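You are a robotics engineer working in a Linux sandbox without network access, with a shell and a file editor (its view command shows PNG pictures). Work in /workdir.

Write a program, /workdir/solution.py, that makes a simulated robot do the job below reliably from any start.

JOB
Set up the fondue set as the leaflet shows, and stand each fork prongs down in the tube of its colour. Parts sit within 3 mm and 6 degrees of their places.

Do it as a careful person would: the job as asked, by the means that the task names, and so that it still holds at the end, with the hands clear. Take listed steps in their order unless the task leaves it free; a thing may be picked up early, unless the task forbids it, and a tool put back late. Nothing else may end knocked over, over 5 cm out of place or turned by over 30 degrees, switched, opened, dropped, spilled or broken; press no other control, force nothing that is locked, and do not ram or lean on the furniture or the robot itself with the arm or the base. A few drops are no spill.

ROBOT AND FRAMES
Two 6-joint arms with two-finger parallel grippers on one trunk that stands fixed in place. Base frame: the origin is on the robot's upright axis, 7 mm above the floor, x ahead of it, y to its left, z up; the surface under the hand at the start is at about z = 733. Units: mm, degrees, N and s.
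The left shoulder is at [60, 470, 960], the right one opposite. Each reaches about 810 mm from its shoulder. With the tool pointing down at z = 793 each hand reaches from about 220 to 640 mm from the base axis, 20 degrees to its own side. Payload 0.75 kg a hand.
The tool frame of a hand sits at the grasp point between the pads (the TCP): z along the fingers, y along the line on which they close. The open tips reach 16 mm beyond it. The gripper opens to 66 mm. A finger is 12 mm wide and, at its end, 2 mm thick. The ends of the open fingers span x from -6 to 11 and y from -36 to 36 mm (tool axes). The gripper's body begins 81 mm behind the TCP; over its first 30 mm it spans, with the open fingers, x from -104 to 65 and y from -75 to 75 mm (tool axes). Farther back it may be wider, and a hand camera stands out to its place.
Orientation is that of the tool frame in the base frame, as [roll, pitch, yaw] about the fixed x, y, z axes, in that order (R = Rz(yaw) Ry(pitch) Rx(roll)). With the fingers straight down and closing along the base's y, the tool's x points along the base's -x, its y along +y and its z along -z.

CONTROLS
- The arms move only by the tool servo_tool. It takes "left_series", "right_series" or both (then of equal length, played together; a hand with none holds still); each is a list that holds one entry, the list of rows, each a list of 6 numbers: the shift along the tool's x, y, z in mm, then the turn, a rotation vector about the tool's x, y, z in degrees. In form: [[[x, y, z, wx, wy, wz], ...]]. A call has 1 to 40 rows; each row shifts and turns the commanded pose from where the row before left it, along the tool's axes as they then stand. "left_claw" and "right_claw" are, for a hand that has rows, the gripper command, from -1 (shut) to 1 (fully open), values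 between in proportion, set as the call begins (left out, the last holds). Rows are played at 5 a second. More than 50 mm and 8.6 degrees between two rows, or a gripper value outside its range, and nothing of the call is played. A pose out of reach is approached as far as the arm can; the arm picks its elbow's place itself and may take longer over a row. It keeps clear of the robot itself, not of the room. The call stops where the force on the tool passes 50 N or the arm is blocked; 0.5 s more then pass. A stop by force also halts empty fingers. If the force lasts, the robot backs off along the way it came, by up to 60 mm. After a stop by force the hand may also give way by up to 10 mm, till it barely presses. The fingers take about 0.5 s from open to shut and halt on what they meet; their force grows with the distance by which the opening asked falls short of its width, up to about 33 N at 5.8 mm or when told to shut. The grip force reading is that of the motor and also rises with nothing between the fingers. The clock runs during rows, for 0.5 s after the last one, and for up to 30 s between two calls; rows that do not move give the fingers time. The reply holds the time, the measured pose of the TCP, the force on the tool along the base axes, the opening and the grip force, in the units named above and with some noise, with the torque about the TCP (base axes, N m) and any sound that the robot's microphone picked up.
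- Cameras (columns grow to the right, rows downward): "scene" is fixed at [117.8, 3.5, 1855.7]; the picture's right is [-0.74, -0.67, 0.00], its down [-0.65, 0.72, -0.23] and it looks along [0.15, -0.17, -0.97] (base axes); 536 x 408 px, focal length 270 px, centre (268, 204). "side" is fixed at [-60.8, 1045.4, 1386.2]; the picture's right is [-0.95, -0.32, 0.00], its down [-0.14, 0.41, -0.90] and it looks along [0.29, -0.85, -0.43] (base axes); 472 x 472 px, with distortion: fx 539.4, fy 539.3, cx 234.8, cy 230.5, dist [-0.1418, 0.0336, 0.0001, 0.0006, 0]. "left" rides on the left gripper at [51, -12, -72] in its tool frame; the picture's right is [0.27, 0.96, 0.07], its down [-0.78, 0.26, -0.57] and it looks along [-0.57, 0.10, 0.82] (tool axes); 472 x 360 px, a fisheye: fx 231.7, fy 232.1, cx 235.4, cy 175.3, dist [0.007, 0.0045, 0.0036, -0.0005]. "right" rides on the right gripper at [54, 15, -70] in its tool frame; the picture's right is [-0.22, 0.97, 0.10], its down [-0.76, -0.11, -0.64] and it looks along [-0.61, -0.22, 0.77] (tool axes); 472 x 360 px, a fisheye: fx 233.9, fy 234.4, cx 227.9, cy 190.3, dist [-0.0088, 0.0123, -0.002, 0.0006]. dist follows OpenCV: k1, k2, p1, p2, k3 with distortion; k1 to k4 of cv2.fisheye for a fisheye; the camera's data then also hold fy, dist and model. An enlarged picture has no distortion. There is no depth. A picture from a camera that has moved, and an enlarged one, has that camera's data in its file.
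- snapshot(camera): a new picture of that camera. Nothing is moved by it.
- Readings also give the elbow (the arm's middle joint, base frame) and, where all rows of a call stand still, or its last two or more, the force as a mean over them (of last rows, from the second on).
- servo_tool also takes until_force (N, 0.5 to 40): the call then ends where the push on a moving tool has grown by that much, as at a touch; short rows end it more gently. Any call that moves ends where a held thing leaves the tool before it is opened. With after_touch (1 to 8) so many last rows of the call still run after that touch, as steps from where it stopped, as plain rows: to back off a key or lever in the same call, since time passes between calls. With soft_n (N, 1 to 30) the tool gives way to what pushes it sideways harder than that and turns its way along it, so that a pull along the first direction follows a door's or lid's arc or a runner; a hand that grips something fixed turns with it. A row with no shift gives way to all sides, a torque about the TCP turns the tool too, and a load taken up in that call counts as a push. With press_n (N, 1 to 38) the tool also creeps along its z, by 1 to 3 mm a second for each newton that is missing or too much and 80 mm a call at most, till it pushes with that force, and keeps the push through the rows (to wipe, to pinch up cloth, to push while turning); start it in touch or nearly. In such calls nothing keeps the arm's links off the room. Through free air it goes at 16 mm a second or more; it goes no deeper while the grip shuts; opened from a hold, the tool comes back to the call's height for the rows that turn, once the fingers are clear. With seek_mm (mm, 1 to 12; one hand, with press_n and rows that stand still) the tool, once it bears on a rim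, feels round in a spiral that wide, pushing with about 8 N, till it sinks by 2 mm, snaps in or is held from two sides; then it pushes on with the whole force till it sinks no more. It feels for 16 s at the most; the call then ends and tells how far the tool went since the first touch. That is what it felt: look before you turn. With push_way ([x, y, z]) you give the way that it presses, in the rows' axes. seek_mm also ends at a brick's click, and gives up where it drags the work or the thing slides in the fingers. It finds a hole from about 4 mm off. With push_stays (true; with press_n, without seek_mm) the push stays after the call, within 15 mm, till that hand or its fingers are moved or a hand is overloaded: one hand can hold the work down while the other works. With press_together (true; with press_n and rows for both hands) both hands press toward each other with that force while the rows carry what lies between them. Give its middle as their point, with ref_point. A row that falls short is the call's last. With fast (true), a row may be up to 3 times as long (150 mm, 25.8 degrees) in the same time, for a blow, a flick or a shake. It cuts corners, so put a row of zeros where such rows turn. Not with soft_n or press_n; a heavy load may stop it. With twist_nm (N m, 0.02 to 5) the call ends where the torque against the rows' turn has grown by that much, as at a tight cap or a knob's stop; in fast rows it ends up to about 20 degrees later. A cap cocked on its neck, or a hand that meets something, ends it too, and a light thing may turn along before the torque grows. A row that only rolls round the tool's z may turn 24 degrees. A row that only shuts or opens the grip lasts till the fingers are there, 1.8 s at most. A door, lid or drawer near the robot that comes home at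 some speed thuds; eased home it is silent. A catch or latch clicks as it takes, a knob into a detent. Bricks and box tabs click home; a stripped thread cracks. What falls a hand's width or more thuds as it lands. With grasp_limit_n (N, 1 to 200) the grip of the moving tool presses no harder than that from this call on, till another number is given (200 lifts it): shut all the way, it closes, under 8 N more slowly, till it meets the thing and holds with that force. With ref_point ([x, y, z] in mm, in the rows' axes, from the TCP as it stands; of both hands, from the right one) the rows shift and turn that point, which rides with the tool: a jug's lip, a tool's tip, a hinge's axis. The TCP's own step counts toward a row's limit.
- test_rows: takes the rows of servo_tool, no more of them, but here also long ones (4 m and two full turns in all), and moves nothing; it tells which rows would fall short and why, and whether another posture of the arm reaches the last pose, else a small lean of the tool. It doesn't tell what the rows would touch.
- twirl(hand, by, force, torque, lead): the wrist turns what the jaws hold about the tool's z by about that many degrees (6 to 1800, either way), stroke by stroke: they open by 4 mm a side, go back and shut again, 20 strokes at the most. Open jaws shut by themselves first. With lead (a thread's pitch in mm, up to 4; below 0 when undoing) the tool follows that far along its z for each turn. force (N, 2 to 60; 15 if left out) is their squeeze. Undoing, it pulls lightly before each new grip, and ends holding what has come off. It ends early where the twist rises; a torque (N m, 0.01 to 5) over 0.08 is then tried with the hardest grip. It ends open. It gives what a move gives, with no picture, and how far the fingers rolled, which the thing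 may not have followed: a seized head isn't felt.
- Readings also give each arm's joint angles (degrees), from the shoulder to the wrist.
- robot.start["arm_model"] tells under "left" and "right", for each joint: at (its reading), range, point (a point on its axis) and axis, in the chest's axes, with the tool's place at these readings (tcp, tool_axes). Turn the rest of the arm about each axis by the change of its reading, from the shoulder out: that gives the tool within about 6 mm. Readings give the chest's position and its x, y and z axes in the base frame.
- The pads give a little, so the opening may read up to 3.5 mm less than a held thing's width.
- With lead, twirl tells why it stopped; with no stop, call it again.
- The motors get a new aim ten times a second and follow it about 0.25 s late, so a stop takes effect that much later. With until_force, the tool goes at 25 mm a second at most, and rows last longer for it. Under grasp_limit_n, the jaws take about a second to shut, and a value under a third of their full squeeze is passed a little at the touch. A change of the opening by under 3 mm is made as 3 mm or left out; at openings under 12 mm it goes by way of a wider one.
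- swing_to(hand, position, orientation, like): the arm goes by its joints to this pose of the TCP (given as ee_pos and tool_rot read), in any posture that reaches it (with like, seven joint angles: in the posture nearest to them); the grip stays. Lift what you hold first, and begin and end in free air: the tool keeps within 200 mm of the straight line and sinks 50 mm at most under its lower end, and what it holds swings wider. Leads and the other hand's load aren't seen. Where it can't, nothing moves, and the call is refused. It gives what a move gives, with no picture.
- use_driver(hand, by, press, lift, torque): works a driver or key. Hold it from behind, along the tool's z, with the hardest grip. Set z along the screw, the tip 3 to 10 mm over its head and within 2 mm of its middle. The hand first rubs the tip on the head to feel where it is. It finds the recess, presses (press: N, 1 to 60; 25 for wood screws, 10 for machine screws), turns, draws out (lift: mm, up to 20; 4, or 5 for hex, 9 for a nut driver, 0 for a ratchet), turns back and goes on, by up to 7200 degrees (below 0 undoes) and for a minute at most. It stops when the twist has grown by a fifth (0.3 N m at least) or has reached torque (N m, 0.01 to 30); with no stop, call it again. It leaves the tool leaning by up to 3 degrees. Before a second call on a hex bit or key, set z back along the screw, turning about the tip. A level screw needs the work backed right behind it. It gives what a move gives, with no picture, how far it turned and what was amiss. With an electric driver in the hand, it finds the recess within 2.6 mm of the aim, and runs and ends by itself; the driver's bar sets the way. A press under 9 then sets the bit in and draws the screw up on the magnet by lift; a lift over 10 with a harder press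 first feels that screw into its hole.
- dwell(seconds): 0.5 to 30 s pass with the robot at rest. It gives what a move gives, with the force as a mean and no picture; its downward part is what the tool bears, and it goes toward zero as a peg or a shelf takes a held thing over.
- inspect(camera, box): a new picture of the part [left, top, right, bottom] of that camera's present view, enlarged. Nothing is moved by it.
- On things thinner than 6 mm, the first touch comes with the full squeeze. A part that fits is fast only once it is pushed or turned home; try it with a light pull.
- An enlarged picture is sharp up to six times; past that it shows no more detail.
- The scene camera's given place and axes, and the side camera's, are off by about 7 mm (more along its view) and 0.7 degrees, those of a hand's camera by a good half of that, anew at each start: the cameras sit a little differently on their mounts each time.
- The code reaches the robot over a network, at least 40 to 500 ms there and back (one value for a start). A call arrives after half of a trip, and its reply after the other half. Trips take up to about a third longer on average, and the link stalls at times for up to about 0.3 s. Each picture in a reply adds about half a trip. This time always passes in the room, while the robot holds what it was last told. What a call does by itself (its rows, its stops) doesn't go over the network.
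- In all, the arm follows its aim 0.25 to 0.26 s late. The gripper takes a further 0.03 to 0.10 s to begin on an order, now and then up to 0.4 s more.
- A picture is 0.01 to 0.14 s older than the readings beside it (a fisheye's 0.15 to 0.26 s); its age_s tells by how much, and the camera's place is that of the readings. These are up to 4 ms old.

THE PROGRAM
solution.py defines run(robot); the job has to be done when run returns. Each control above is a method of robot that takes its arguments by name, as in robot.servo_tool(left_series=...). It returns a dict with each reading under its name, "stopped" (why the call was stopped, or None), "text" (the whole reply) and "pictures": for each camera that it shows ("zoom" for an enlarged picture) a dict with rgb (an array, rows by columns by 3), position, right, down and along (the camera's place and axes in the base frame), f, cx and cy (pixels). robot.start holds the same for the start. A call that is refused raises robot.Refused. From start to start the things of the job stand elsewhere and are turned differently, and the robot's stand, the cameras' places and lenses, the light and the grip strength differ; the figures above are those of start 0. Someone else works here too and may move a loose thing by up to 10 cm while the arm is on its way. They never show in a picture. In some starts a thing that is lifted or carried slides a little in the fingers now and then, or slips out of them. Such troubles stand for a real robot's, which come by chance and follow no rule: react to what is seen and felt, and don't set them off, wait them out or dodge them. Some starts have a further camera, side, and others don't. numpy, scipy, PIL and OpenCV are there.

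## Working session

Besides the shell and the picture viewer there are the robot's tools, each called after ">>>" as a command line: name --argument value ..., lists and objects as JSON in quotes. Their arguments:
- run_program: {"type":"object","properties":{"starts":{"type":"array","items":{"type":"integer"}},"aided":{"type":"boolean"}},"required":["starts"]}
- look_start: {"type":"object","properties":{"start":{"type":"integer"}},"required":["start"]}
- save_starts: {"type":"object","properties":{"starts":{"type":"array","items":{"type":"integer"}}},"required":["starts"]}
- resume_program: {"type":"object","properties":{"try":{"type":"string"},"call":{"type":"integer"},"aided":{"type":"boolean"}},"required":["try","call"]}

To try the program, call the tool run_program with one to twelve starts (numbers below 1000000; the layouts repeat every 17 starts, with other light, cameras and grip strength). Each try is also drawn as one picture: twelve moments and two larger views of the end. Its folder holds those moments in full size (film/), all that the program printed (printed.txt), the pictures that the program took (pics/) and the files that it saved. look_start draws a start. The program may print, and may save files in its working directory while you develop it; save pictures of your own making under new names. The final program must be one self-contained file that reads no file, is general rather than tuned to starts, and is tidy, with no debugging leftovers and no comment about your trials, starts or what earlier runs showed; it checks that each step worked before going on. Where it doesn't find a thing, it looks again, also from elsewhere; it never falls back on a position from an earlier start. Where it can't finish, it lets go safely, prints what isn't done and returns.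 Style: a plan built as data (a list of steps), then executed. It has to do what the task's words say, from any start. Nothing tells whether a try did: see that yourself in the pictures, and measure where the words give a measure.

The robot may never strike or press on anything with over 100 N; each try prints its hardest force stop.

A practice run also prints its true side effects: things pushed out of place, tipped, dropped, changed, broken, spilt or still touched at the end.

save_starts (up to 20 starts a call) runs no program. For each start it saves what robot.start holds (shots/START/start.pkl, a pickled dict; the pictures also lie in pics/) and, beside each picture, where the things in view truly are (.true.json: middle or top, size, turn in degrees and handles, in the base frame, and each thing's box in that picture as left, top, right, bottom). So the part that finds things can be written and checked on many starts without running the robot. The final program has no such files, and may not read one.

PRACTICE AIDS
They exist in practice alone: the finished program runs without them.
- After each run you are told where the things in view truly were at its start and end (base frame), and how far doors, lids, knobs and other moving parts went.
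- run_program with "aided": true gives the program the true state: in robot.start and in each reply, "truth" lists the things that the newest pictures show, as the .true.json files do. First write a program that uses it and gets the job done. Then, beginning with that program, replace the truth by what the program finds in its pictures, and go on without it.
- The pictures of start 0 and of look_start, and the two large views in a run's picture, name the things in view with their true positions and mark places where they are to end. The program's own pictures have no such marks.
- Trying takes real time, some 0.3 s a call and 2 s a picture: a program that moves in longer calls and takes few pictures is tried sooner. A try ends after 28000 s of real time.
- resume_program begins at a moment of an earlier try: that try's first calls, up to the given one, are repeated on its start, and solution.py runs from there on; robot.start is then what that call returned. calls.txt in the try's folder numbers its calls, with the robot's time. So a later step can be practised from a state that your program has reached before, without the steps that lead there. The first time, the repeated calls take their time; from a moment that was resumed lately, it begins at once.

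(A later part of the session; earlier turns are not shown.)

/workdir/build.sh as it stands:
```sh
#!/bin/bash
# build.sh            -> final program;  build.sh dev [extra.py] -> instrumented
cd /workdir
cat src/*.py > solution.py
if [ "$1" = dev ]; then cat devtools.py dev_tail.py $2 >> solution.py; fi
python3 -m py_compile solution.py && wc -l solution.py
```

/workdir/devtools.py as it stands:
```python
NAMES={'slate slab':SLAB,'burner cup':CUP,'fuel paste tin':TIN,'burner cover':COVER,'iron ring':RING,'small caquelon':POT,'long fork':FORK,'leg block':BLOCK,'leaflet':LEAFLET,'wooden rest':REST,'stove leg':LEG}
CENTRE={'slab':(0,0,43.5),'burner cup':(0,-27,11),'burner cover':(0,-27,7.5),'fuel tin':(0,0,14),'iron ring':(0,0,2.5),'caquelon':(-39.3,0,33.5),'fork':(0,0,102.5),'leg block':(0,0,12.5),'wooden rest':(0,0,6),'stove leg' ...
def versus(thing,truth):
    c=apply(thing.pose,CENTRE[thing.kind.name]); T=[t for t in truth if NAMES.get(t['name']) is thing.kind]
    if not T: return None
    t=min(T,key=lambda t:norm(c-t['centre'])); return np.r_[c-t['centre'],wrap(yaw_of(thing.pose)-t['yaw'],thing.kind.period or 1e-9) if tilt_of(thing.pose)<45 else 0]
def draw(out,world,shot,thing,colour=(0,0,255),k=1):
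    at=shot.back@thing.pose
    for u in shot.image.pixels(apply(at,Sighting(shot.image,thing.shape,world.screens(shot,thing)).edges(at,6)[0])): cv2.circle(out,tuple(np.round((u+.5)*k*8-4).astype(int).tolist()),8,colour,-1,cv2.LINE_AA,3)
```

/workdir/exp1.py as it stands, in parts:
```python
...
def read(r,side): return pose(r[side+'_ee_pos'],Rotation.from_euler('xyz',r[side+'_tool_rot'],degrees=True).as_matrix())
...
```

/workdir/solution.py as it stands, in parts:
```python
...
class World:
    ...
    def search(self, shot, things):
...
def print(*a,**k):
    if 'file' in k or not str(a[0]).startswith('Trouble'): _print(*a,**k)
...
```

```bash
cd /workdir && cat src/a_geo.py | head -60; python3 -m pyflakes --version 2>&1 | head -1
```

```text
"""Sets up the fondue set as its leaflet shows and stands the forks in their tubes.

Every part is a small solid model. The edges of these models are fitted to the pictures, and one
filter keeps the poses of the parts together with the errors of the cameras and of the arms.
"""

import contextlib
import functools
import itertools
import math
from dataclasses import dataclass, field, replace

import cv2
import numpy as np
from scipy.spatial.transform import Rotation

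# ---------------------------------------------------------------------------
# Poses: 4 x 4 matrices, millimetres and degrees
# ---------------------------------------------------------------------------

UP = np.array([0.0, 0.0, 1.0])


def pose(position=(0, 0, 0), rotation=None):
    result = np.eye(4)
    result[:3, 3] = position
    if rotation is not None:
        result[:3, :3] = rotation
    return result


def turn(axis, degrees):
    """A rotation about the x (0), y (1) or z (2) axis, as a pose."""
    c, s = math.cos(math.radians(degrees)), math.sin(math.radians(degrees))
    i, j = (axis + 1) % 3, (axis + 2) % 3
    result = np.eye(4)
    result[i, i], result[i, j], result[j, i], result[j, j] = c, -s, s, c
    return result


def shift(x=0.0, y=0.0, z=0.0):
    return pose((x, y, z))


def flat(x, y, z, yaw):
    return shift(x, y, z) @ turn(2, yaw)


def inverse(t):
    return pose(-t[:3, :3].T @ t[:3, 3], t[:3, :3].T)


def apply(t, points):
    return np.asarray(points, float) @ t[:3, :3].T + t[:3, 3]


def from_rotvec(degrees):
    return cv2.Rodrigues(np.radians(np.asarray(degrees, float)))[0]
python3.13: No module named pyflakes
```

```bash
cd /workdir && ./build.sh && cat > lint.py <<'E'
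import ast,re,collections
src=open('solution.py').read(); tree=ast.parse(src)
loads=collections.Counter()
for n in ast.walk(tree):
    if isinstance(n,ast.Name) and isinstance(n.ctx,ast.Load): loads[n.id]+=1
    if isinstance(n,ast.Attribute) and isinstance(n.ctx,ast.Load): loads[n.attr]+=1
for n in ast.walk(tree):
    if isinstance(n,(ast.FunctionDef,ast.ClassDef)) and not loads[n.name] and not n.name.startswith('__'): print('unused def',n.name,n.lineno)
    if isinstance(n,ast.Attribute) and isinstance(n.ctx,ast.Store) and not loads[n.attr]: print('unused attr',n.attr,n.lineno)
    if isinstance(n,ast.Name) and isinstance(n.ctx,ast.Store) and not loads[n.id] and n.id!='_': print('unused name',n.id,n.lineno)
    if isinstance(n,(ast.Import,ast.ImportFrom)):
        for a in n.names:
            if not loads[a.asname or a.name]: print('unused import',a.name)
    if isinstance(n,ast.FunctionDef):
        L={m.id for m in ast.walk(n) if isinstance(m,ast.Name) and isinstance(m.ctx,ast.Load)}
        for a in n.args.args:
            if a.arg not in L and a.arg not in('self',): print('unused arg',n.name,a.arg)
        for m in ast.walk(n):
            if isinstance(m,ast.Name) and isinstance(m.ctx,ast.Store) and m.id not in L and m.id!='_': print('unused local',n.name,m.id)
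import builtins
stores={n.id for n in ast.walk(tree) if isinstance(n,ast.Name) and isinstance(n.ctx,ast.Store)}|{n.name for n in ast.walk(tree) if isinstance(n,(ast.FunctionDef,ast.ClassDef))}|{a.arg for n in ast.walk(tree) if isinstance(n,ast.arguments) for a in n.args+n.kwonlyargs+[x for x in(n.vararg,n.kwarg) if x]}|{a.asname or a.name for n in ast.walk(tree) if isinstance(n,(ast.Import,ast.ImportFrom)) for a in n.names}
print('undefined',{n.id for n in ast.walk(tree) if isinstance(n,ast.Name) and n.id not in stores and not hasattr(builtins,n.id)})
for i,l in enumerate(src.split('\n'),1):
    if len(l)>120 or l!=l.rstrip(): print('format',i)
    if re.search(r'truth|open\(|pickle|imwrite|debug|TODO|trial|earlier run|\bstarts? \d',l): print('word',i,l.strip()[:100])
E
python3 lint.py
```

```text
2542 solution.py
unused def run 2529
unused arg outline eye
undefined {'trouble'}
```

>>> run_program --starts '[126,127,128,129,130,131,132,133,134,135]'

```text
start 126: the program ran to its end; ended at 1834 s after 1087 calls; force stops 0; side effects: none; picture: runs/062_start126/film.png
truly, at the start (base frame, mm): slate slab middle [634.0, -161.0, 782.0], turned -107.0 degrees; burner cup middle [452.0, -151.0, 750.0], turned -100.0 degrees; fuel paste tin middle [441.0, -282.0, 753.0], turned -127.0 degrees; burner cover middle [443.0, -8.0, 746.0], turned 160.0 degrees; stove leg middle [404.0, -379.0, 788.0], turned -172.0 degrees; stove leg middle [421.0, -418.0, 788.0], turned -131.0 degrees; stove leg middle [438.0, -456.0, 788.0], turned -89.0 degrees; iron ring middle [656.0, 147.0, 753.0], turned 92.0 degrees; small caquelon middle [594.0, -505.0, 772.0], turned 93.0 degrees; long fork middle [456.0, 189.0, 745.0], turned -103.0 degrees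; long fork middle [500.0, 160.0, 745.0], turned -94.0 degrees; long fork middle [534.0, 99.0, 745.0], turned -92.0 degrees; long fork middle [412.0, 184.0, 745.0], turned -91.0 degrees; leg block middle [421.0, -418.0, 751.0], turned -67.0 degrees; wooden rest middle [654.0, 151.0, 745.0], turned -106.0 degrees
truly, at the end (base frame, mm): slate slab middle [634.0, -161.0, 782.0], turned -107.0 degrees; burner cup middle [625.0, -104.0, 767.0], turned -123.0 degrees; fuel paste tin middle [647.0, -118.0, 774.0], turned -69.0 degrees; burner cover middle [621.0, -117.0, 785.0], turned -93.0 degrees; stove leg middle [711.0, -138.0, 800.0], turned -63.0 degrees; stove leg middle [633.0, -53.0, 800.0], turned -33.0 degrees; stove leg middle [599.0, -163.0, 800.0], turned -130.0 degrees; iron ring middle [648.0, -118.0, 838.0], turned 12.0 degrees; small caquelon middle [660.0, -81.0, 874.0], turned -108.0 degrees; long fork middle [668.0, -290.0, 858.0], turned -119.0 degrees; long fork middle [541.0, -245.0, 858.0], turned 131.0 degrees; long fork middle [625.0, -269.0, 858.0], turned -114.0 degrees; long fork middle [585.0, -260.0, 858.0], turned -95.0 degrees
Not done: set the iron ring on the legs.

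start 127: the program ran to its end; ended at 1977 s after 1138 calls; force stops 0; side effects: none; picture: runs/062_start127/film.png
truly, at the start (base frame, mm): slate slab middle [553.0, -72.0, 778.0], turned -84.0 degrees; burner cup middle [324.0, -60.0, 746.0], turned -71.0 degrees; fuel paste tin middle [343.0, -275.0, 749.0], turned 35.0 degrees; burner cover middle [381.0, 43.0, 742.0], turned 24.0 degrees; stove leg middle [350.0, -390.0, 784.0], turned -95.0 degrees; stove leg middle [340.0, -431.0, 784.0], turned 130.0 degrees; stove leg middle [329.0, -471.0, 784.0], turned -102.0 degrees; iron ring middle [564.0, 224.0, 749.0], turned 83.0 degrees; small caquelon middle [600.0, -397.0, 768.0], turned -7.0 degrees; long fork middle [276.0, 312.0, 741.0], turned 97.0 degrees; long fork middle [322.0, 255.0, 741.0], turned 93.0 degrees; long fork middle [380.0, 244.0, 741.0], turned 86.0 degrees; long fork middle [433.0, 269.0, 741.0], turned 76.0 degrees; wooden rest middle [566.0, 219.0, 741.0], turned -112.0 degrees; leg block middle [340.0, -431.0, 747.0], turned -105.0 degrees
truly, at the end (base frame, mm): slate slab middle [553.0, -72.0, 778.0], turned -84.0 degrees; burner cup middle [521.0, -23.0, 763.0], turned -100.0 degrees; fuel paste tin middle [548.0, -28.0, 770.0], turned -106.0 degrees; burner cover middle [523.0, -37.0, 781.0], turned -68.0 degrees; stove leg middle [522.0, -87.0, 796.0], turned -141.0 degrees; stove leg middle [509.0, 26.0, 796.0], turned 63.0 degrees; stove leg middle [614.0, -20.0, 796.0], turned -141.0 degrees; iron ring middle [549.0, -28.0, 834.0], turned 36.0 degrees; small caquelon middle [544.0, 11.0, 870.0], turned -84.0 degrees; long fork middle [637.0, -175.0, 854.0], turned -113.0 degrees;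 long fork middle [505.0, -190.0, 854.0], turned -82.0 degrees; long fork middle [592.0, -181.0, 854.0], turned -96.0 degrees; long fork middle [550.0, -185.0, 854.0], turned -83.0 degrees; leg block middle [339.0, -430.0, 747.0], turned -103.0 degrees
Trouble: the right arm was stopped (stopped in row 6 (right hand): the held thing left the tool; the commanded pose is now the measured one).
Trouble: the right arm was stopped (stopped in row 14 (right hand): the held thing left the tool; the commanded pose is now the measured one).
The fondue set is set up.

start 128: the program ran to its end; ended at 1615 s after 943 calls; force stops 0; side effects: none; picture: runs/062_start128/film.png
truly, at the start (base frame, mm): slate slab middle [534.0, -162.0, 774.0], turned -38.0 degrees; burner cup middle [326.0, -186.0, 742.0], turned 163.0 degrees; fuel paste tin middle [277.0, -350.0, 745.0], turned -77.0 degrees; burner cover middle [322.0, -28.0, 738.0], turned -7.0 degrees; stove leg middle [299.0, -434.0, 780.0], turned 160.0 degrees; stove leg middle [289.0, -475.0, 780.0], turned -79.0 degrees; stove leg middle [280.0, -516.0, 780.0], turned 171.0 degrees; iron ring middle [575.0, 72.0, 745.0], turned 78.0 degrees; small caquelon middle [549.0, -533.0, 764.0], turned 73.0 degrees; long fork middle [338.0, 198.0, 737.0], turned -82.0 degrees; long fork middle [424.0, 104.0, 737.0], turned 88.0 degrees; long fork middle [376.0, 202.0, 737.0], turned 100.0 degrees; long fork middle [273.0, 189.0, 737.0], turned -90.0 degrees; leg block middle [289.0, -475.0, 743.0], turned -103.0 degrees; wooden rest middle [572.0, 72.0, 737.0], turned -95.0 degrees
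truly, at the end (base frame, mm): slate slab middle [534.0, -162.0, 774.0], turned -38.0 degrees; burner cup middle [476.0, -149.0, 759.0], turned -54.0 degrees; fuel paste tin middle [498.0, -133.0, 766.0], turned 35.0 degrees; burner cover middle [487.0, -158.0, 777.0], turned -23.0 degrees; stove leg middle [433.0, -125.0, 792.0], turned -91.0 degrees; stove leg middle [523.0, -195.0, 792.0], turned 88.0 degrees; stove leg middle [539.0, -82.0, 792.0], turned 116.0 degrees; iron ring middle [499.0, -133.0, 830.0], turned -158.0 degrees; small caquelon middle [467.0, -109.0, 866.0], turned -38.0 degrees; long fork middle [666.0, -181.0, 850.0], turned -114.0 degrees; long fork middle [582.0, -289.0, 850.0], turned -86.0 degrees; long fork middle [639.0, -216.0, 850.0], turned -114.0 degrees; long fork middle [612.0, -249.0, 850.0], turned -99.0 degrees; leg block middle [290.0, -474.0, 743.0], turned -103.0 degrees
The fondue set is set up.

start 129: the program ran to its end; ended at 1866 s after 1214 calls; force stops 0; side effects: none; picture: runs/062_start129/film.png
truly, at the start (base frame, mm): slate slab middle [589.0, -117.0, 780.0], turned -91.0 degrees; burner cup middle [346.0, -156.0, 747.0], turned 173.0 degrees; fuel paste tin middle [451.0, -310.0, 750.0], turned -51.0 degrees; burner cover middle [358.0, -29.0, 744.0], turned 57.0 degrees; stove leg middle [467.0, -402.0, 786.0], turned -102.0 degrees; stove leg middle [468.0, -444.0, 786.0], turned 35.0 degrees; stove leg middle [469.0, -486.0, 786.0], turned 162.0 degrees; iron ring middle [623.0, 125.0, 751.0], turned 100.0 degrees; small caquelon middle [716.0, -427.0, 770.0], turned 2.0 degrees; long fork middle [424.0, 169.0, 742.0], turned -101.0 degrees; long fork middle [396.0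, 185.0, 742.0], turned -95.0 degrees; long fork middle [282.0, 171.0, 742.0], turned -87.0 degrees; long fork middle [333.0, 225.0, 742.0], turned -73.0 degrees; leg block middle [468.0, -444.0, 749.0], turned -89.0 degrees; wooden rest middle [625.0, 130.0, 742.0], turned -104.0 degrees
truly, at the end (base frame, mm): slate slab middle [592.0, -115.0, 780.0], turned -92.0 degrees; burner cup middle [568.0, -62.0, 764.0], turned -108.0 degrees; fuel paste tin middle [594.0, -70.0, 771.0], turned -9.0 degrees; burner cover middle [568.0, -76.0, 782.0], turned -77.0 degrees; stove leg middle [660.0, -73.0, 798.0], turned -17.0 degrees; stove leg middle [563.0, -12.0, 798.0], turned 114.0 degrees; stove leg middle [558.0, -126.0, 798.0], turned -94.0 degrees; iron ring middle [594.0, -71.0, 836.0], turned 28.0 degrees; small caquelon middle [595.0, -31.0, 872.0], turned -92.0 degrees; long fork middle [657.0, -230.0, 856.0], turned 163.0 degrees; long fork middle [518.0, -220.0, 856.0], turned 148.0 degrees; long fork middle [614.0, -228.0, 856.0], turned -93.0 degrees; long fork middle [569.0, -231.0, 856.0], turned -91.0 degrees
The fondue set is set up.

start 130: the program ran to its end; ended at 1793 s after 1064 calls; force stops 0; side effects: none; picture: runs/062_start130/film.png
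truly, at the start (base frame, mm): slate slab middle [603.0, -80.0, 782.0], turned -89.0 degrees; burner cup middle [427.0, -173.0, 749.0], turned 102.0 degrees; fuel paste tin middle [283.0, -184.0, 752.0], turned -94.0 degrees; burner cover middle [373.0, -43.0, 746.0], turned -12.0 degrees; stove leg middle [371.0, -355.0, 788.0], turned -54.0 degrees; stove leg middle [389.0, -393.0, 788.0], turned 44.0 degrees; stove leg middle [408.0, -430.0, 788.0], turned 103.0 degrees; iron ring middle [548.0, 250.0, 753.0], turned -65.0 degrees; small caquelon middle [583.0, -382.0, 772.0], turned 50.0 degrees; long fork middle [366.0, 249.0, 744.0], turned -98.0 degrees; long fork middle [268.0, 284.0, 744.0], turned 96.0 degrees; long fork middle [309.0, 263.0, 744.0], turned -81.0 degrees; long fork middle [422.0, 274.0, 744.0], turned 93.0 degrees; leg block middle [389.0, -393.0, 751.0], turned -64.0 degrees
truly, at the end (base frame, mm): slate slab middle [603.0, -80.0, 782.0], turned -89.0 degrees; burner cup middle [575.0, -28.0, 766.0], turned -105.0 degrees; fuel paste tin middle [601.0, -35.0, 773.0], turned 86.0 degrees; burner cover middle [575.0, -42.0, 785.0], turned -74.0 degrees; stove leg middle [668.0, -34.0, 800.0], turned 56.0 degrees; stove leg middle [568.0, 21.0, 800.0], turned 155.0 degrees; stove leg middle [570.0, -93.0, 800.0], turned -177.0 degrees; iron ring middle [603.0, -35.0, 838.0], turned -89.0 degrees; small caquelon middle [601.0, 3.0, 874.0], turned -89.0 degrees; long fork middle [669.0, -192.0, 858.0], turned 166.0 degrees; long fork middle [538.0, -187.0, 858.0], turned -73.0 degrees; long fork middle [631.0, -193.0, 858.0], turned -102.0 degrees; long fork middle [587.0, -193.0, 858.0], turned -89.0 degrees
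Trouble: the right arm was stopped (stopped in row 11 (right hand): the held thing left the tool; the commanded pose is now the measured one).
The fondue set is set up.

start 131: the program ran to its end; ended at 1766 s after 1030 calls; force stops 0; side effects: none; picture: runs/062_start131/film.png
truly, at the start (base frame, mm): slate slab middle [593.0, -117.0, 782.0], turned -89.0 degrees; burner cup middle [368.0, -137.0, 749.0], turned 144.0 degrees; fuel paste tin middle [352.0, -282.0, 752.0], turned 106.0 degrees; burner cover middle [357.0, 0.0, 746.0], turned -82.0 degrees; stove leg middle [389.0, -476.0, 788.0], turned -102.0 degrees; stove leg middle [363.0, -509.0, 788.0], turned -85.0 degrees; stove leg middle [336.0, -542.0, 788.0], turned -9.0 degrees; iron ring middle [547.0, 158.0, 753.0], turned 125.0 degrees; small caquelon middle [565.0, -406.0, 772.0], turned -179.0 degrees; long fork middle [360.0, 208.0, 744.0], turned -94.0 degrees; long fork middle [407.0, 202.0, 744.0], turned -89.0 degrees; long fork middle [325.0, 198.0, 744.0], turned -89.0 degrees; long fork middle [445.0, 208.0, 744.0], turned -93.0 degrees; leg block middle [363.0, -509.0, 751.0], turned -128.0 degrees; wooden rest middle [547.0, 160.0, 744.0], turned -78.0 degrees
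truly, at the end (base frame, mm): slate slab middle [593.0, -117.0, 782.0], turned -89.0 degrees; burner cup middle [567.0, -64.0, 766.0], turned -106.0 degrees; fuel paste tin middle [593.0, -70.0, 773.0], turned -133.0 degrees; burner cover middle [567.0, -78.0, 785.0], turned -73.0 degrees; stove leg middle [561.0, -130.0, 800.0], turned -153.0 degrees; stove leg middle [558.0, -15.0, 800.0], turned -107.0 degrees; stove leg middle [658.0, -70.0, 800.0], turned -44.0 degrees; iron ring middle [593.0, -72.0, 838.0], turned 31.0 degrees; small caquelon middle [592.0, -33.0, 874.0], turned -89.0 degrees; long fork middle [666.0, -230.0, 858.0], turned -116.0 degrees; long fork middle [534.0, -230.0, 858.0], turned -87.0 degrees; long fork middle [622.0, -229.0, 858.0], turned -102.0 degrees; long fork middle [578.0, -233.0, 858.0], turned -87.0 degrees; leg block middle [365.0, -509.0, 751.0], turned -128.0 degrees
Trouble: the green fork isn't where it was.
The fondue set is set up.

start 132: the program ran to its end; ended at 2253 s after 1067 calls; force stops 0; side effects: none; picture: runs/062_start132/film.png
truly, at the start (base frame, mm): slate slab middle [582.0, -120.0, 777.0], turned -106.0 degrees; burner cup middle [412.0, -115.0, 745.0], turned 169.0 degrees; fuel paste tin middle [368.0, -243.0, 748.0], turned -42.0 degrees; burner cover middle [393.0, 47.0, 741.0], turned -18.0 degrees; stove leg middle [395.0, -330.0, 783.0], turned 54.0 degrees; stove leg middle [396.0, -372.0, 783.0], turned -57.0 degrees; stove leg middle [397.0, -414.0, 783.0], turned -91.0 degrees; iron ring middle [646.0, 162.0, 748.0], turned -82.0 degrees; small caquelon middle [557.0, -469.0, 767.0], turned 16.0 degrees; long fork middle [406.0, 301.0, 740.0],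 turned -105.0 degrees; long fork middle [529.0, 265.0, 740.0], turned 86.0 degrees; long fork middle [473.0, 239.0, 740.0], turned 77.0 degrees; long fork middle [362.0, 266.0, 740.0], turned -94.0 degrees; leg block middle [396.0, -372.0, 746.0], turned -89.0 degrees; wooden rest middle [644.0, 161.0, 740.0], turned -93.0 degrees
truly, at the end (base frame, mm): slate slab middle [582.0, -120.0, 777.0], turned -106.0 degrees; burner cup middle [571.0, -63.0, 762.0], turned -121.0 degrees; fuel paste tin middle [594.0, -77.0, 769.0], turned 18.0 degrees; burner cover middle [567.0, -76.0, 780.0], turned -91.0 degrees; stove leg middle [658.0, -95.0, 795.0], turned 177.0 degrees; stove leg middle [578.0, -13.0, 795.0], turned 47.0 degrees; stove leg middle [547.0, -123.0, 795.0], turned -158.0 degrees; iron ring middle [594.0, -77.0, 833.0], turned 14.0 degrees; small caquelon middle [606.0, -39.0, 869.0], turned -107.0 degrees; long fork middle [618.0, -247.0, 853.0], turned -90.0 degrees; long fork middle [493.0, -211.0, 853.0], turned 133.0 degrees; long fork middle [575.0, -234.0, 853.0], turned -91.0 degrees; long fork middle [530.0, -227.0, 853.0], turned -92.0 degrees
The fondue set is set up.

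start 133: the program ran to its end; ended at 1639 s after 884 calls; force stops 0; side effects: none; picture: runs/062_start133/film.png
truly, at the start (base frame, mm): slate slab middle [538.0, -55.0, 783.0], turned -168.0 degrees; burner cup middle [604.0, -226.0, 751.0], turned 100.0 degrees; fuel paste tin middle [336.0, -102.0, 754.0], turned 27.0 degrees; burner cover middle [277.0, 15.0, 747.0], turned 6.0 degrees; stove leg middle [353.0, -265.0, 789.0], turned -135.0 degrees; stove leg middle [345.0, -307.0, 789.0], turned -33.0 degrees; stove leg middle [338.0, -348.0, 789.0], turned 62.0 degrees; iron ring middle [502.0, 176.0, 754.0], turned -84.0 degrees; small caquelon middle [610.0, -434.0, 773.0], turned 125.0 degrees; long fork middle [301.0, 237.0, 746.0], turned -102.0 degrees; long fork middle [392.0, 216.0, 746.0], turned -85.0 degrees; long fork middle [338.0, 117.0, 746.0], turned -95.0 degrees; long fork middle [216.0, 209.0, 746.0], turned -93.0 degrees; leg block middle [345.0, -307.0, 752.0], turned -100.0 degrees; wooden rest middle [498.0, 179.0, 746.0], turned -92.0 degrees
truly, at the end (base frame, mm): slate slab middle [538.0, -55.0, 783.0], turned -168.0 degrees; burner cup middle [584.0, -19.0, 768.0], turned 178.0 degrees; fuel paste tin middle [583.0, -46.0, 775.0], turned 55.0 degrees; burner cover middle [570.0, -22.0, 786.0], turned -153.0 degrees; stove leg middle [520.0, -25.0, 801.0], turned 172.0 degrees; stove leg middle [596.0, -110.0, 801.0], turned -102.0 degrees; stove leg middle [632.0, -2.0, 801.0], turned -50.0 degrees; iron ring middle [583.0, -46.0, 839.0], turned -168.0 degrees; small caquelon middle [621.0, -38.0, 875.0], turned -168.0 degrees; long fork middle [437.0, -140.0, 859.0], turned -61.0 degrees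; long fork middle [419.0, -15.0, 859.0], turned 71.0 degrees; long fork middle [432.0, -103.0, 859.0], turned 160.0 degrees; long fork middle [216.0, 209.0, 746.0], turned -93.0 degrees
Trouble: there is no way to grip the yellow fork and to put it in its place.
Trouble: there is no way to grip the yellow fork and to put it in its place.
Trouble: there is no way to grip the yellow fork and to put it in its place.
Trouble: there is no way to grip the yellow fork and to put it in its place.
Trouble: there is no way to grip the yellow fork and to put it in its place.
Trouble: there is no way to grip the yellow fork and to put it in its place.
Not done: stand the yellow fork in its tube.

start 134: the program ran to its end; ended at 1739 s after 1045 calls; force stops 0; side effects: none; picture: runs/062_start134/film.png
truly, at the start (base frame, mm): slate slab middle [555.0, -44.0, 776.0], turned -91.0 degrees; burner cup middle [342.0, 144.0, 743.0], turned 178.0 degrees; fuel paste tin middle [376.0, -204.0, 746.0], turned 168.0 degrees; burner cover middle [417.0, -18.0, 740.0], turned 172.0 degrees; stove leg middle [404.0, -339.0, 782.0], turned 23.0 degrees; stove leg middle [407.0, -381.0, 782.0], turned 87.0 degrees; stove leg middle [409.0, -422.0, 782.0], turned 108.0 degrees; iron ring middle [571.0, 290.0, 747.0], turned 135.0 degrees; small caquelon middle [603.0, -342.0, 766.0], turned -116.0 degrees; long fork middle [278.0, 357.0, 739.0], turned 98.0 degrees; long fork middle [430.0, 370.0, 739.0], turned 89.0 degrees; long fork middle [390.0, 303.0, 739.0], turned 100.0 degrees; long fork middle [359.0, 326.0, 739.0], turned 99.0 degrees; wooden rest middle [572.0, 286.0, 738.0], turned -46.0 degrees; leg block middle [407.0, -381.0, 745.0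], turned -87.0 degrees
truly, at the end (base frame, mm): slate slab middle [555.0, -44.0, 776.0], turned -91.0 degrees; burner cup middle [529.0, 8.0, 760.0], turned -107.0 degrees; fuel paste tin middle [555.0, 1.0, 767.0], turned -130.0 degrees; burner cover middle [529.0, -6.0, 779.0], turned -75.0 degrees; stove leg middle [621.0, 0.0, 794.0], turned 109.0 degrees; stove leg middle [523.0, 59.0, 794.0], turned -170.0 degrees; stove leg middle [522.0, -56.0, 794.0], turned 75.0 degrees; iron ring middle [555.0, 2.0, 832.0], turned 150.0 degrees; small caquelon middle [555.0, 40.0, 868.0], turned -90.0 degrees; long fork middle [624.0, -157.0, 852.0], turned -103.0 degrees; long fork middle [489.0, -151.0, 852.0], turned 151.0 degrees; long fork middle [580.0, -156.0, 852.0], turned -89.0 degrees; long fork middle [532.0, -161.0, 852.0], turned -74.0 degrees
The fondue set is set up.

start 135: the program ran to its end; ended at 1702 s after 1054 calls; force stops 0; side effects: none; picture: runs/062_start135/film.png
truly, at the start (base frame, mm): slate slab middle [549.0, -128.0, 781.0], turned -108.0 degrees; burner cup middle [362.0, -114.0, 749.0], turned -102.0 degrees; fuel paste tin middle [321.0, -301.0, 752.0], turned -157.0 degrees; burner cover middle [378.0, 32.0, 745.0], turned 105.0 degrees; stove leg middle [336.0, -377.0, 787.0], turned -7.0 degrees; stove leg middle [332.0, -419.0, 787.0], turned 129.0 degrees; stove leg middle [327.0, -461.0, 787.0], turned -21.0 degrees; iron ring middle [617.0, 174.0, 752.0], turned 95.0 degrees; small caquelon middle [554.0, -388.0, 771.0], turned -28.0 degrees; long fork middle [319.0, 203.0, 744.0], turned 83.0 degrees; long fork middle [350.0, 212.0, 744.0], turned -95.0 degrees; long fork middle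 [419.0, 212.0, 744.0], turned -85.0 degrees; long fork middle [471.0, 154.0, 744.0], turned 84.0 degrees; leg block middle [332.0, -419.0, 750.0], turned -96.0 degrees
truly, at the end (base frame, mm): slate slab middle [549.0, -128.0, 781.0], turned -108.0 degrees; burner cup middle [540.0, -70.0, 766.0], turned -123.0 degrees; fuel paste tin middle [563.0, -85.0, 773.0], turned -101.0 degrees; burner cover middle [536.0, -83.0, 784.0], turned -93.0 degrees; stove leg middle [513.0, -129.0, 799.0], turned -32.0 degrees; stove leg middle [549.0, -20.0, 799.0], turned 42.0 degrees; stove leg middle [625.0, -106.0, 799.0], turned -168.0 degrees; iron ring middle [563.0, -84.0, 837.0], turned 132.0 degrees; small caquelon middle [576.0, -48.0, 873.0], turned -108.0 degrees; long fork middle [579.0, -251.0, 857.0], turned 146.0 degrees; long fork middle [451.0, -213.0, 857.0], turned 149.0 degrees; long fork middle [535.0, -246.0, 857.0], turned -90.0 degrees; long fork middle [488.0, -227.0, 857.0], turned 148.0 degrees; leg block middle [330.0, -419.0, 750.0], turned -97.0 degrees
Trouble: the green fork isn't where it was.
The fondue set is set up.
```

View /workdir/runs/062_start133/film.png

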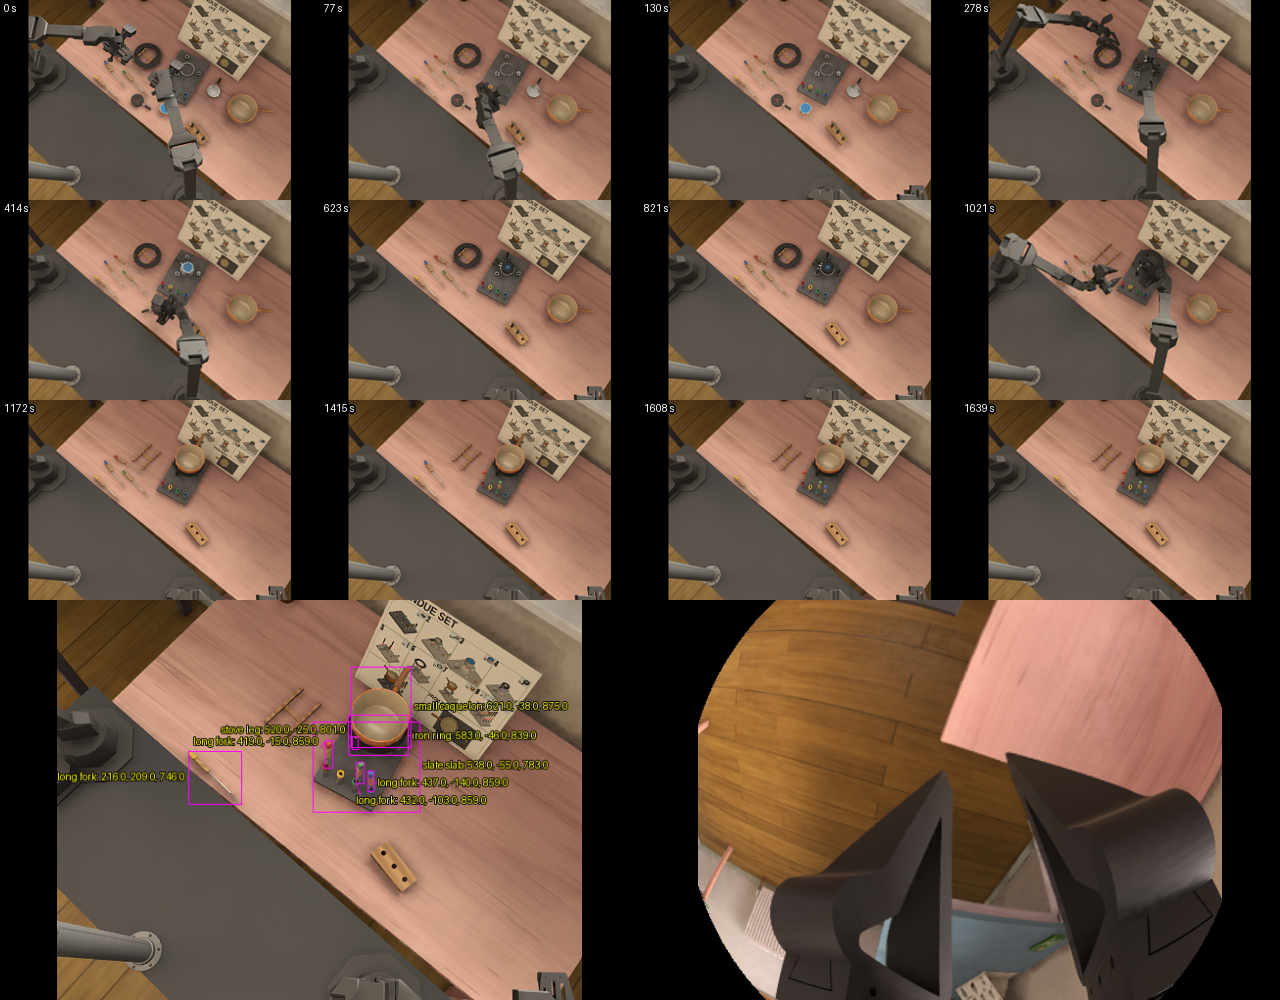

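```bash
cd /workdir && cp solution.py solution_v062.py && cat src/i_plan.py
```

```text
# ---------------------------------------------------------------------------
# Planning: grasps, places to set a thing down, routes and viewpoints
# ---------------------------------------------------------------------------

AMPLE = 45.0        # more room than this doesn't count
HOVER = 45.0        # how high over a grasp the hand comes and goes
RELEASE = 12.0      # how far the fingers open to let go
REACH = 703.0       # how far from a shoulder the slab's seat may lie
ELBOW_ROOM = 12.0   # how much more room the other arm is given than things are


def room(obstacles, points, radii=0.0):
    """For each row of points, the least room between them and the obstacles (shapes with their poses)."""
    spots, radii = points.reshape(-1, 3), np.broadcast_to(radii, points.shape[:-1]).ravel()
    least, columns = np.full(len(spots), AMPLE), np.ascontiguousarray(spots.T)
    for shape, place in obstacles:
        corners, near = apply(place, shape.corners), np.ones(len(spots), bool)
        for values, low, high in zip(columns, corners.min(0) - AMPLE, corners.max(0) + AMPLE):
            near &= (values + radii > low) & (values - radii < high)
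        if near.any():
            least[near] = np.minimum(least[near], shape.distance(apply(inverse(place), spots[near])) - radii[near])
    return least.reshape(points.shape[:-1]).min(-1)


def crowding(spare):
    return 2.5 * (1 - np.minimum(spare / 14, 1)) ** 2


def cheapest_few(costs, count):
    """The flat indices of the lowest costs, as far as these are finite."""
    return np.argsort(costs, None)[:min(count, np.isfinite(costs).sum())]


def carried(poses, points):
    """The points as they lie for each of the poses."""
    return points @ poses[:, :3, :3].transpose(0, 2, 1) + poses[:, None, :3, 3]


@dataclass
class Move:
    """One pick and place. The thing is gripped as if it were turned by spin, which leaves it as it was."""
    cost: float
    arm: Arm
    grasp: Grasp
    spin: np.ndarray
    spot: np.ndarray        # where it is set down for another grasp, if it can't go to its place at once
    track: tuple = ()       # the places that it passes, if it is dragged there


class Planner:
    def __init__(self, world):
        self.world = world
        self.ground = None

    def mark_ground(self):
        """Notes the outline round the things as they first lie: within it there is surely table."""
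        points = np.vstack([apply(inverse(self.world.table.pose) @ thing.pose, thing.kind.points)
                            for thing in self.world.others() if thing is not self.world.leaflet])
        self.ground = cv2.convexHull(points[:, :2].astype(np.float32))

    def obstacles(self, apart=None):
        return [(thing.shape, thing.pose) for thing in self.world.others(apart)]

    def clearance(self, arm, tools, opening, apart=None, load=None):
        """The room that the arm, with a load at its pose in the hand, has to things and to the table."""
        points, radii = hand_points(round(opening))
        if load:
            points = np.vstack([points, apply(load.local, load.kind.points)])
            radii = np.pad(radii, (0, len(load.kind.points)))
        points, links = carried(tools, points), arm.links_at(tools)
        things, other = self.obstacles(apart), self.world.other_arm(arm).claim()
        around = np.min([room(things + [(MOUNT, HERE)], points, radii), room(things, links, ARM_RADIUS),
                         room(other, points, radii + ELBOW_ROOM), room(other, links, ARM_RADIUS + ELBOW_ROOM)], 0)
        return around, (points[..., 2] - radii).min(1) - self.world.table.pose[2, 3]

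    @staticmethod
    def effort(arm, tools, rise, mass, slack=0.0):
        """The strain at poses of the tool and at a height over them; fingers that don't close level add to it."""
        low, high = arm.joints_for(tools), arm.joints_for(shift(z=rise) @ tools)
        return (np.maximum(strain(low, slack), strain(high, slack + 2))
                + burden(low, mass) + 15 * tools[..., 2, 1] ** 2)

    def grasp_costs(self, arm, thing, place, costs, rise=HOVER):
        """Adds to the cost of each grasp its cost at a place, in one row for each spin."""
        kind = thing.kind
        tools = place @ kind.turns[:, None] @ kind.grips
        costs = costs + self.effort(arm, tools, rise, kind.mass)
        costs[costs > np.sort(costs, 0)[:12][-1]] = np.inf
        openings = np.array([grasp.opening for grasp in kind.grasps])
        for opening in np.unique(openings):
            chosen = np.isfinite(costs) & (openings == opening)
            if chosen.any():
                around, over = self.clearance(arm, tools[chosen], opening, thing)
                around = np.minimum(around, self.clearance(arm, shift(z=rise) @ tools[chosen], opening, thing)[0] - 5)
                points, radii = hand_points(round(opening))
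                own = room([(kind.shape, place)], carried(tools[chosen], points), radii)
                costs[chosen] += np.where((around > 0.2) & (over > -2) & (own > 1),
                                          crowding(around) - 0.7 * np.minimum(over, 0), np.inf)
        return costs

    @staticmethod
    def blindness(arm, kind):
        """For each grasp, a cost for how little of the held part the hand's camera sees, and how nearly edge on."""
        places = np.linalg.inv(kind.grips)
        if kind.slender:
            return 25.0 * ~arm.faces(places[:, :3, 3])
        eye = arm.camera.local[:3, 3]
        shares = np.array([(arm.faces(points) & ~whole_fingers(round(grasp.width)).hides(points, eye)).mean()
                           for grasp, points in zip(kind.grasps, carried(places, thin_out(kind.points, 10)))])
        elevations = unit(carried(kind.grips, eye[None])[:, 0] - kind.points[:, 2].max() * UP)[:, 2]
        return 4 * (1 - shares / shares.max()) ** 2 + 7 * kind.level * np.maximum(1 - elevations / 0.42, 0) ** 2

    def move_for(self, thing, target, rise, shunned=()):
        """The best way to bring a thing to its target, or else to a place from which that can be done."""
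        kind, picks, puts, moves = thing.kind, {}, {}, []
        own = np.array([grasp.cost + 1.5 * sum(grasp is other for other in shunned) for grasp in kind.grasps])
        for arm in self.world.arms:
            picks[arm] = self.grasp_costs(arm, thing, thing.pose, own)
            puts[arm] = self.grasp_costs(arm, thing, target, self.blindness(arm, kind), rise).min(0)
            moves.append(self.cheapest(arm, kind, picks[arm] + puts[arm]))
        if min(move.cost for move in moves) > 6:
            starts, ends = {arm: picks[arm].min(0) for arm in picks}, {arm: puts[arm] + own for arm in puts}
            lies_flat = kind.thin and thing.parent is self.world.table and thing.local[2, 3] < 4
            for spot in self.spots(thing, (starts, ends), 32 if lies_flat else 8):
                onward = 4 + self.onward_cost(thing, spot, ends)
                for arm, costs in picks.items():
                    usable = np.where(np.isfinite(starts[arm]), onward, np.inf)
                    downs = self.grasp_costs(arm, thing, shift(z=5 * kind.thin) @ spot, usable)
                    moves.append(self.cheapest(arm, kind, costs + downs.min(0), spot))
                    if lies_flat and tilt_of(spot) > 3:
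                        moves += itertools.islice(self.drags(arm, thing, spot, costs[:, None] + downs - RISKY), 1)
        best = min(moves, key=lambda move: move.cost)
        if np.isinf(best.cost):
            raise Trouble(f"there is no way to grip the {thing.name} and to put it in its place")
        return best

    def onward_cost(self, thing, spot, ends):
        """The mean cost of taking a thing on from a spot, near which it will come to lie."""
        costs = [min(self.grasp_costs(arm, thing, shift(x, y) @ spot @ turn(2, yaw), ends[arm]).min() for arm in ends)
                 for x, y, yaw in ((0, 0, 0), (2, 2, 2), (-2, -2, 2), (2, -2, -2), (-2, 2, -2))]
        return np.minimum(costs, costs[0] + 15).mean()

    @staticmethod
    def raised(kind, grasp):
        """A grasp of a flat, round thing, turned about the far edge until the near one is well off the table."""
        x, y, _ = apply(grasp.at, TIPS)
        hinge = turn(2, math.degrees(math.atan2(y, x))) @ shift(kind.points[:, 0].min())
        return hinge @ turn(1, -16) @ inverse(hinge) @ grasp.at

    def drags(self, arm, thing, spot, costs):
        """The ways, best first, to drag a raised thing to where it is propped up; costs are for each pair of spins."""
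        kind = thing.kind
        firsts, lasts = (place @ kind.turns[:, None] @ kind.grips for place in (thing.pose, spot))
        ways, heights = lasts - firsts[:, None], lasts[..., 2, :3] @ TIPS + lasts[..., 2, 3]
        costs = costs + np.linalg.norm(ways[..., 3], axis=-1) / 80 + 2 * np.linalg.norm(ways[..., 1], axis=-1) ** 2
        costs[:, (heights < spot[2, 3] + 1) | [grasp.firm for grasp in kind.grasps]] = np.inf
        for bow, index in itertools.product((0, 60, -60, 130, -130), cheapest_few(costs, 6)):
            first, last, k = np.unravel_index(index, costs.shape)
            grasp, start, place = kind.grasps[k], thing.pose @ kind.turns[first], spot @ kind.turns[last]
            end = flat(*place[:2, 3], start[2, 3], yaw_of(place))
            track = (shift(*bow * unit(np.cross((end - start)[:3, 3], UP))) @ blend(start, end, 0.5), end)
            corners = np.array([start, *track]) @ self.raised(kind, grasp)
            tools = np.array([blend(a, b, share) for a, b in zip(corners, corners[1:]) for share in np.r_[1:9] / 8])
            if (arm.allows(arm.joints_for(tools)).all()
                    and room(self.obstacles(thing), carried(tools @ inverse(grasp.at), kind.points[::4])).min() > 3
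                    and self.clearance(arm, tools, grasp.width, thing)[0].min() > 3):
                yield Move(costs[first, last, k] + abs(bow) / 60, arm, grasp, kind.turns[first], place, track)

    def slab_move(self):
        """A move that slides the slab nearer, if it lies beyond reach."""
        slab, arms = self.world.slab, self.world.arms
        places = np.array([HERE, *(polar(45, angle) for angle in range(0, 360, 10))]) @ slab.pose
        reaches = np.min([np.linalg.norm((places @ SEAT - arm.shoulder)[:, :2, 3], axis=1) for arm in arms], 0)
        if reaches[0] < REACH:
            return None
        around = [(thing.shape, thing.pose) for thing in self.world.others(slab) if thing.parent is not slab]
        spot = places[np.argmin(reaches / 10 + crowding(room(around, carried(places, SLAB.points))))]
        return self.slide_for(slab, spot)

    def slide_for(self, thing, spot):
        """The best way, if there is one, to slide a thing to a spot that is close by."""
        own = np.array([grasp.cost for grasp in thing.kind.grasps])
        best = min((self.cheapest(arm, thing.kind, self.grasp_costs(arm, thing, thing.pose, own), spot)
                    for arm in self.world.arms), key=lambda move: move.cost)
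        return best if np.isfinite(best.cost) else None

    @staticmethod
    def cheapest(arm, kind, costs, spot=None):
        spin, k = np.unravel_index(costs.argmin(), costs.shape)
        return Move(costs[spin, k], arm, kind.grasps[k], kind.turns[spin], spot)

    def flat_places(self, kind, width):
        """Poses in which a thing lies on the table."""
        rest, corners = kind.rests[0], self.ground[:, 0]
        period, middle = kind.period if tilt_of(rest) < 45 else 360, apply(rest, kind.shape.middle)
        grid = map(np.arange, corners.min(0), corners.max(0), (15 if width > 50 else 25, 25))
        return [self.world.table.pose @ flat(x, y, 0, yaw) @ shift(*-middle[:2]) @ rest
                for x, y in itertools.product(*grid)
                if cv2.pointPolygonTest(self.ground, (float(x), float(y)), True) > 0.12 * width + 8
                for yaw in np.arange(0, period or 1, 20)]

    @staticmethod
    def propped_places(kind, width, prop, corner):
        """Poses in which a thin round thing leans on a block's edge or corner, so that fingers can reach below it."""
        (*extent, height), radius, outline, places = corner, width / 2, kind.points[:, :2], []
        for middle in itertools.product(range(-240, 241, 10), repeat=2):
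            if 13 < radius - norm(np.maximum(np.abs(middle) - extent, 0)) < 36:
                borne = outline[(np.abs(outline + middle) < extent).all(1)]
                x, y = -unit(borne.mean(0))
                slope = height / (radius - (borne @ (x, y)).max())
                at = flat(*middle, radius * slope, math.degrees(math.atan2(y, x))) @ turn(1, math.degrees(slope))
                places += [prop.pose @ at @ turn(2, yaw) for yaw in np.arange(0, kind.period, 12)]
        return places

    def free_places(self, thing):
        """Poses in which a thing can be set down, and a cost for how tight or awkward each one is."""
        world, kind, corners, found = self.world, thing.kind, self.ground[:, 0], []
        width, points = np.ptp(apply(kind.rests[0], kind.points)[:, :2], axis=0).min(), thin_out(kind.points, 15)
        inward = unit(np.diff(corners, axis=0, append=corners[:1])[:, ::-1] * [-1, 1])
        choices = [(self.flat_places(kind, width), None, RISKY * kind.thin)]
        choices += [(self.propped_places(kind, width, prop, corner), prop, cost)
                    for prop, corner, cost in ((world.slab, SLAB_CORNER, 0), (world.block, BLOCK_CORNER, 6))
                    if kind.thin and prop.located]
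        for choice, prop, cost in choices:
            beside = [(other.shape, other.pose) for other in world.others(thing) if other is not prop] + [(MOUNT, HERE)]
            for places in np.array_split(np.reshape(choice, (-1, 4, 4)), len(choice) // 500 + 1):
                outlines = carried(places, points)
                overhang = ((corners * inward).sum(1) - outlines[..., :2] @ inward.T).max((1, 2), initial=0)
                space = room(beside, outlines)
                if prop:
                    space = np.minimum(space, room(self.obstacles(thing), outlines + 20 * UP))
                costs = cost + 2 * (1 - space / AMPLE) ** 2 + (overhang / 35) ** 2
                keep = (space > 12) & (overhang < 0.3 * width + 4)
                found.append((places[keep], costs[keep]))
        return [np.concatenate(column) for column in zip(*found)]

    def spots(self, thing, moves, count):
        """Free places that promise easy moves, each move given as the costs of the grasps for each arm."""
        kind, (places, bounds) = thing.kind, self.free_places(thing)
        grips = kind.turns[:, None] @ kind.grips
        lying = kind.rests[0] @ grips
        spins, grasps = np.nonzero((lying[..., 2, 2] < -0.3) & (np.abs(lying[..., 2, 1]) < 0.1))
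        for move in moves:
            least = np.full(len(places), np.inf)
            for arm, costs in move.items():
                usable = np.isin(grasps, cheapest_few(costs, 16))
                for spin, grasp in zip(spins[usable], grasps[usable]):
                    efforts = self.effort(arm, places @ grips[spin, grasp], HOVER, kind.mass)
                    least = np.minimum(least, costs[grasp] + efforts)
            bounds += least

        def rule_out(place, distance):
            ways = np.linalg.norm(places - place, axis=1)
            bounds[ways[:, 3] + 41 * np.linalg.norm(ways[:, :3], axis=1) < distance] = np.inf

        for place in thing.pose @ kind.turns:
            rule_out(place, 10)
        chosen = []
        while len(chosen) < count and np.isfinite(bounds).any():
            chosen.append(places[bounds.argmin()])
            rule_out(chosen[-1], 45)
        return chosen

    def place_for(self, arm, places, rise, costs=0.0):
        """The place, among these, to which the hand best brings what it holds."""
        tools = places @ inverse(arm.held.local)
        costs = costs + self.effort(arm, tools, rise, arm.held.kind.mass, 4)
        best = cheapest_few(costs, 80)
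        if len(best):
            around, over = self.clearance(arm, tools[best], min(arm.opening + RELEASE, WIDEST), arm.held)
            costs = np.where((around > -3) & (over > -14), costs[best] + crowding(around) - np.minimum(over, 0) / 3,
                             np.inf)
            if np.isfinite(costs.min()):
                return places[best[costs.argmin()]]
        raise Trouble(f"the {arm.held.name} can't be put down the way it is held")

    def hoist(self, arm):
        """The corners of the way on which a hand lifts what it has just gripped. If that is nearly
        too much for the shoulder, the hand is drawn in as soon as the load is off its support."""
        start, thing = arm.hand.pose, arm.held
        low = shift(z=12) @ start
        draws = np.array([shift(*polar(-distance, arm.joints[0] + angle)[:3, 3])
                          for distance in (15, 30, 40) for angle in (0, -25, 25, -50, 50)])
        spare = np.minimum(*[self.clearance(arm, (HERE + share * (draws - HERE)) @ low, arm.opening, thing, thing)[0]
                             for share in (0.5, 1)])
        costs = burden(arm.joints_for(draws @ low), arm.mass) + np.linalg.norm(draws[:, :3, 3], axis=1) / 25
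        costs += np.where(spare > 4, crowding(spare), np.inf)
        if costs.min() > burden(arm.joints, arm.mass):
            return [shift(z=HOVER) @ start]
        draw = draws[costs.argmin()]
        return [low, draw @ low, draw @ shift(z=HOVER) @ start]

    @staticmethod
    def ways(arm, goal, shares):
        """Rows of poses from the hand to the goal: by the joints, or for a level load turning about the upright."""
        start = arm.hand.pose
        path = arm.joints + shares[:, None] * (arm.joints_for(goal) - arm.joints)
        found = [np.array([arm.tool_at(q) for q in path])]
        if arm.held and arm.held.kind.level:
            x, y, z = (np.array([start[:3, 3], goal[:3, 3]]) - arm.shoulder[:3, 3]).T
            first, last = np.c_[np.hypot(x, y), np.degrees(np.arctan2(y, x)), z]
            twist = yaw_of(goal @ inverse(start))
            for angle in (twist - math.copysign(360, twist), twist):
                found.insert(0, np.array([
                    pose((arm.shoulder @ polar(*(first + share * (last - first))))[:3, 3],
                         (turn(2, share * angle) @ blend(start, turn(2, -twist) @ goal, share))[:3, :3])
                    for share in shares]))
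        return found

    def doubt(self, arm):
        """By how many millimetres the hand may be off against the things."""
        return math.sqrt(np.trace(self.world.belief.doubt(arm.hand, self.world.slab)[:3, :3]))

    def route(self, arm, goal):
        """Joint readings, one for each row, that lead the hand and its load to the goal with room to spare."""
        steps, wanted, tried = np.linspace(0, 1, 31), min(20 + 1.5 * self.doubt(arm), AMPLE - 1), []
        timings = [t ** 2 * (3 - 2 * t) for t in (steps, np.clip(1.6 * steps - 0.35, 0, 1))]
        for way in (way for shares in timings for way in self.ways(arm, goal, shares)):
            outward = unit((way[:, :3, 3] - arm.shoulder[:3, 3]) * [1, 1, 0])
            for rise, draw in sorted(itertools.product((0, 25, 55, 95, 150, 220, 300), (0, 60, 140)), key=sum):
                tools = way.copy()
                tools[:, :3, 3] += np.sin(np.pi * steps)[:, None] * (rise * UP - draw * outward)
                path = arm.joints_for(tools)
                if not arm.allows(path).all() or np.abs(np.diff(path, axis=0)).max() > 30:
                    continue
                spare = np.minimum(*self.clearance(arm, tools, max(arm.opening, arm.claw), arm.held, arm.held))
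                away = np.linalg.norm(tools[:, None, :3, 3] - tools[[0, -1], :3, 3], axis=2)
                need = np.minimum((spare[[0, -1]] - 1.5 + 0.25 * away).min(1), wanted)
                if (spare >= need).all():
                    return self.paced(arm, tools, path)
                tried.append(((spare - np.minimum(need, 6)).min(), len(tried), tools, path))
        if not tried or max(tried)[0] < 0:
            raise NoWay(f"the {arm.side} arm finds no free way")
        return self.paced(arm, *max(tried)[2:])

    @staticmethod
    def paced(arm, tools, path):
        gaps = np.array([gap(a, b) for a, b in zip(tools, tools[1:])])
        efforts = np.max([gaps[:, 0], 5.5 * gaps[:, 1], 4.5 * np.abs(np.diff(path, axis=0)).max(1)], 0) / arm.pace
        marks = np.r_[0, np.cumsum(efforts + 1e-6)]
        return np.transpose([np.interp(eased(int(marks[-1]) + 1) * marks[-1], marks, q) for q in path.T])

    def viewpoints(self, arm, points, distances, seen_from=(), apart=None, along=np.zeros(3)):
        """Poses of the hand from which its camera sees the points. The best come first: those that are
        unlike the ones it has had, and that look along a given line."""
        aim = shift(*points.mean(0))
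        tools = np.array([aim @ turn(2, heading) @ turn(1, 180 - lean) @ turn(2, roll) @ shift(20, 0, -distance)
                          for lean in (10, 25, 40, 55, 68) for heading in range(0, 360, 20)
                          for roll in range(-120, 121, 40) for distance in distances])
        joints = arm.joints_for(tools)
        costs = strain(joints) + burden(joints, 0) + np.abs(joints - arm.joints).max(1) / 150
        costs += np.linalg.norm(tools[:, :3, 3] - aim[:3, 3], axis=1) / 150
        costs += 8 * (1 - abs(tools[:, :3, 2] @ along)) ** 2
        for other in seen_from:
            costs += 4 * np.exp(-np.linalg.norm((joints - other) * [1, 1, 1, 1, 1.5, 0.6], axis=1) / 50)
        best = cheapest_few(costs, 150)
        if not len(best):
            return []
        spare = np.minimum(*self.clearance(arm, shift(z=-1.5 * self.doubt(arm)) @ tools[best], arm.claw))
        best, obstacles = best[spare > 30][:60], self.obstacles(apart) + self.world.other_arm(arm).body()
        for k in best:
            eye = (tools[k] @ arm.camera.local)[:3, 3]
            hidden = [shape.hides(apply(inverse(at), points), apply(inverse(at), eye)) for shape, at in obstacles]
            costs[k] += 8 * np.any(hidden, 0).mean()
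        return tools[best[np.argsort(costs[best])]]
```

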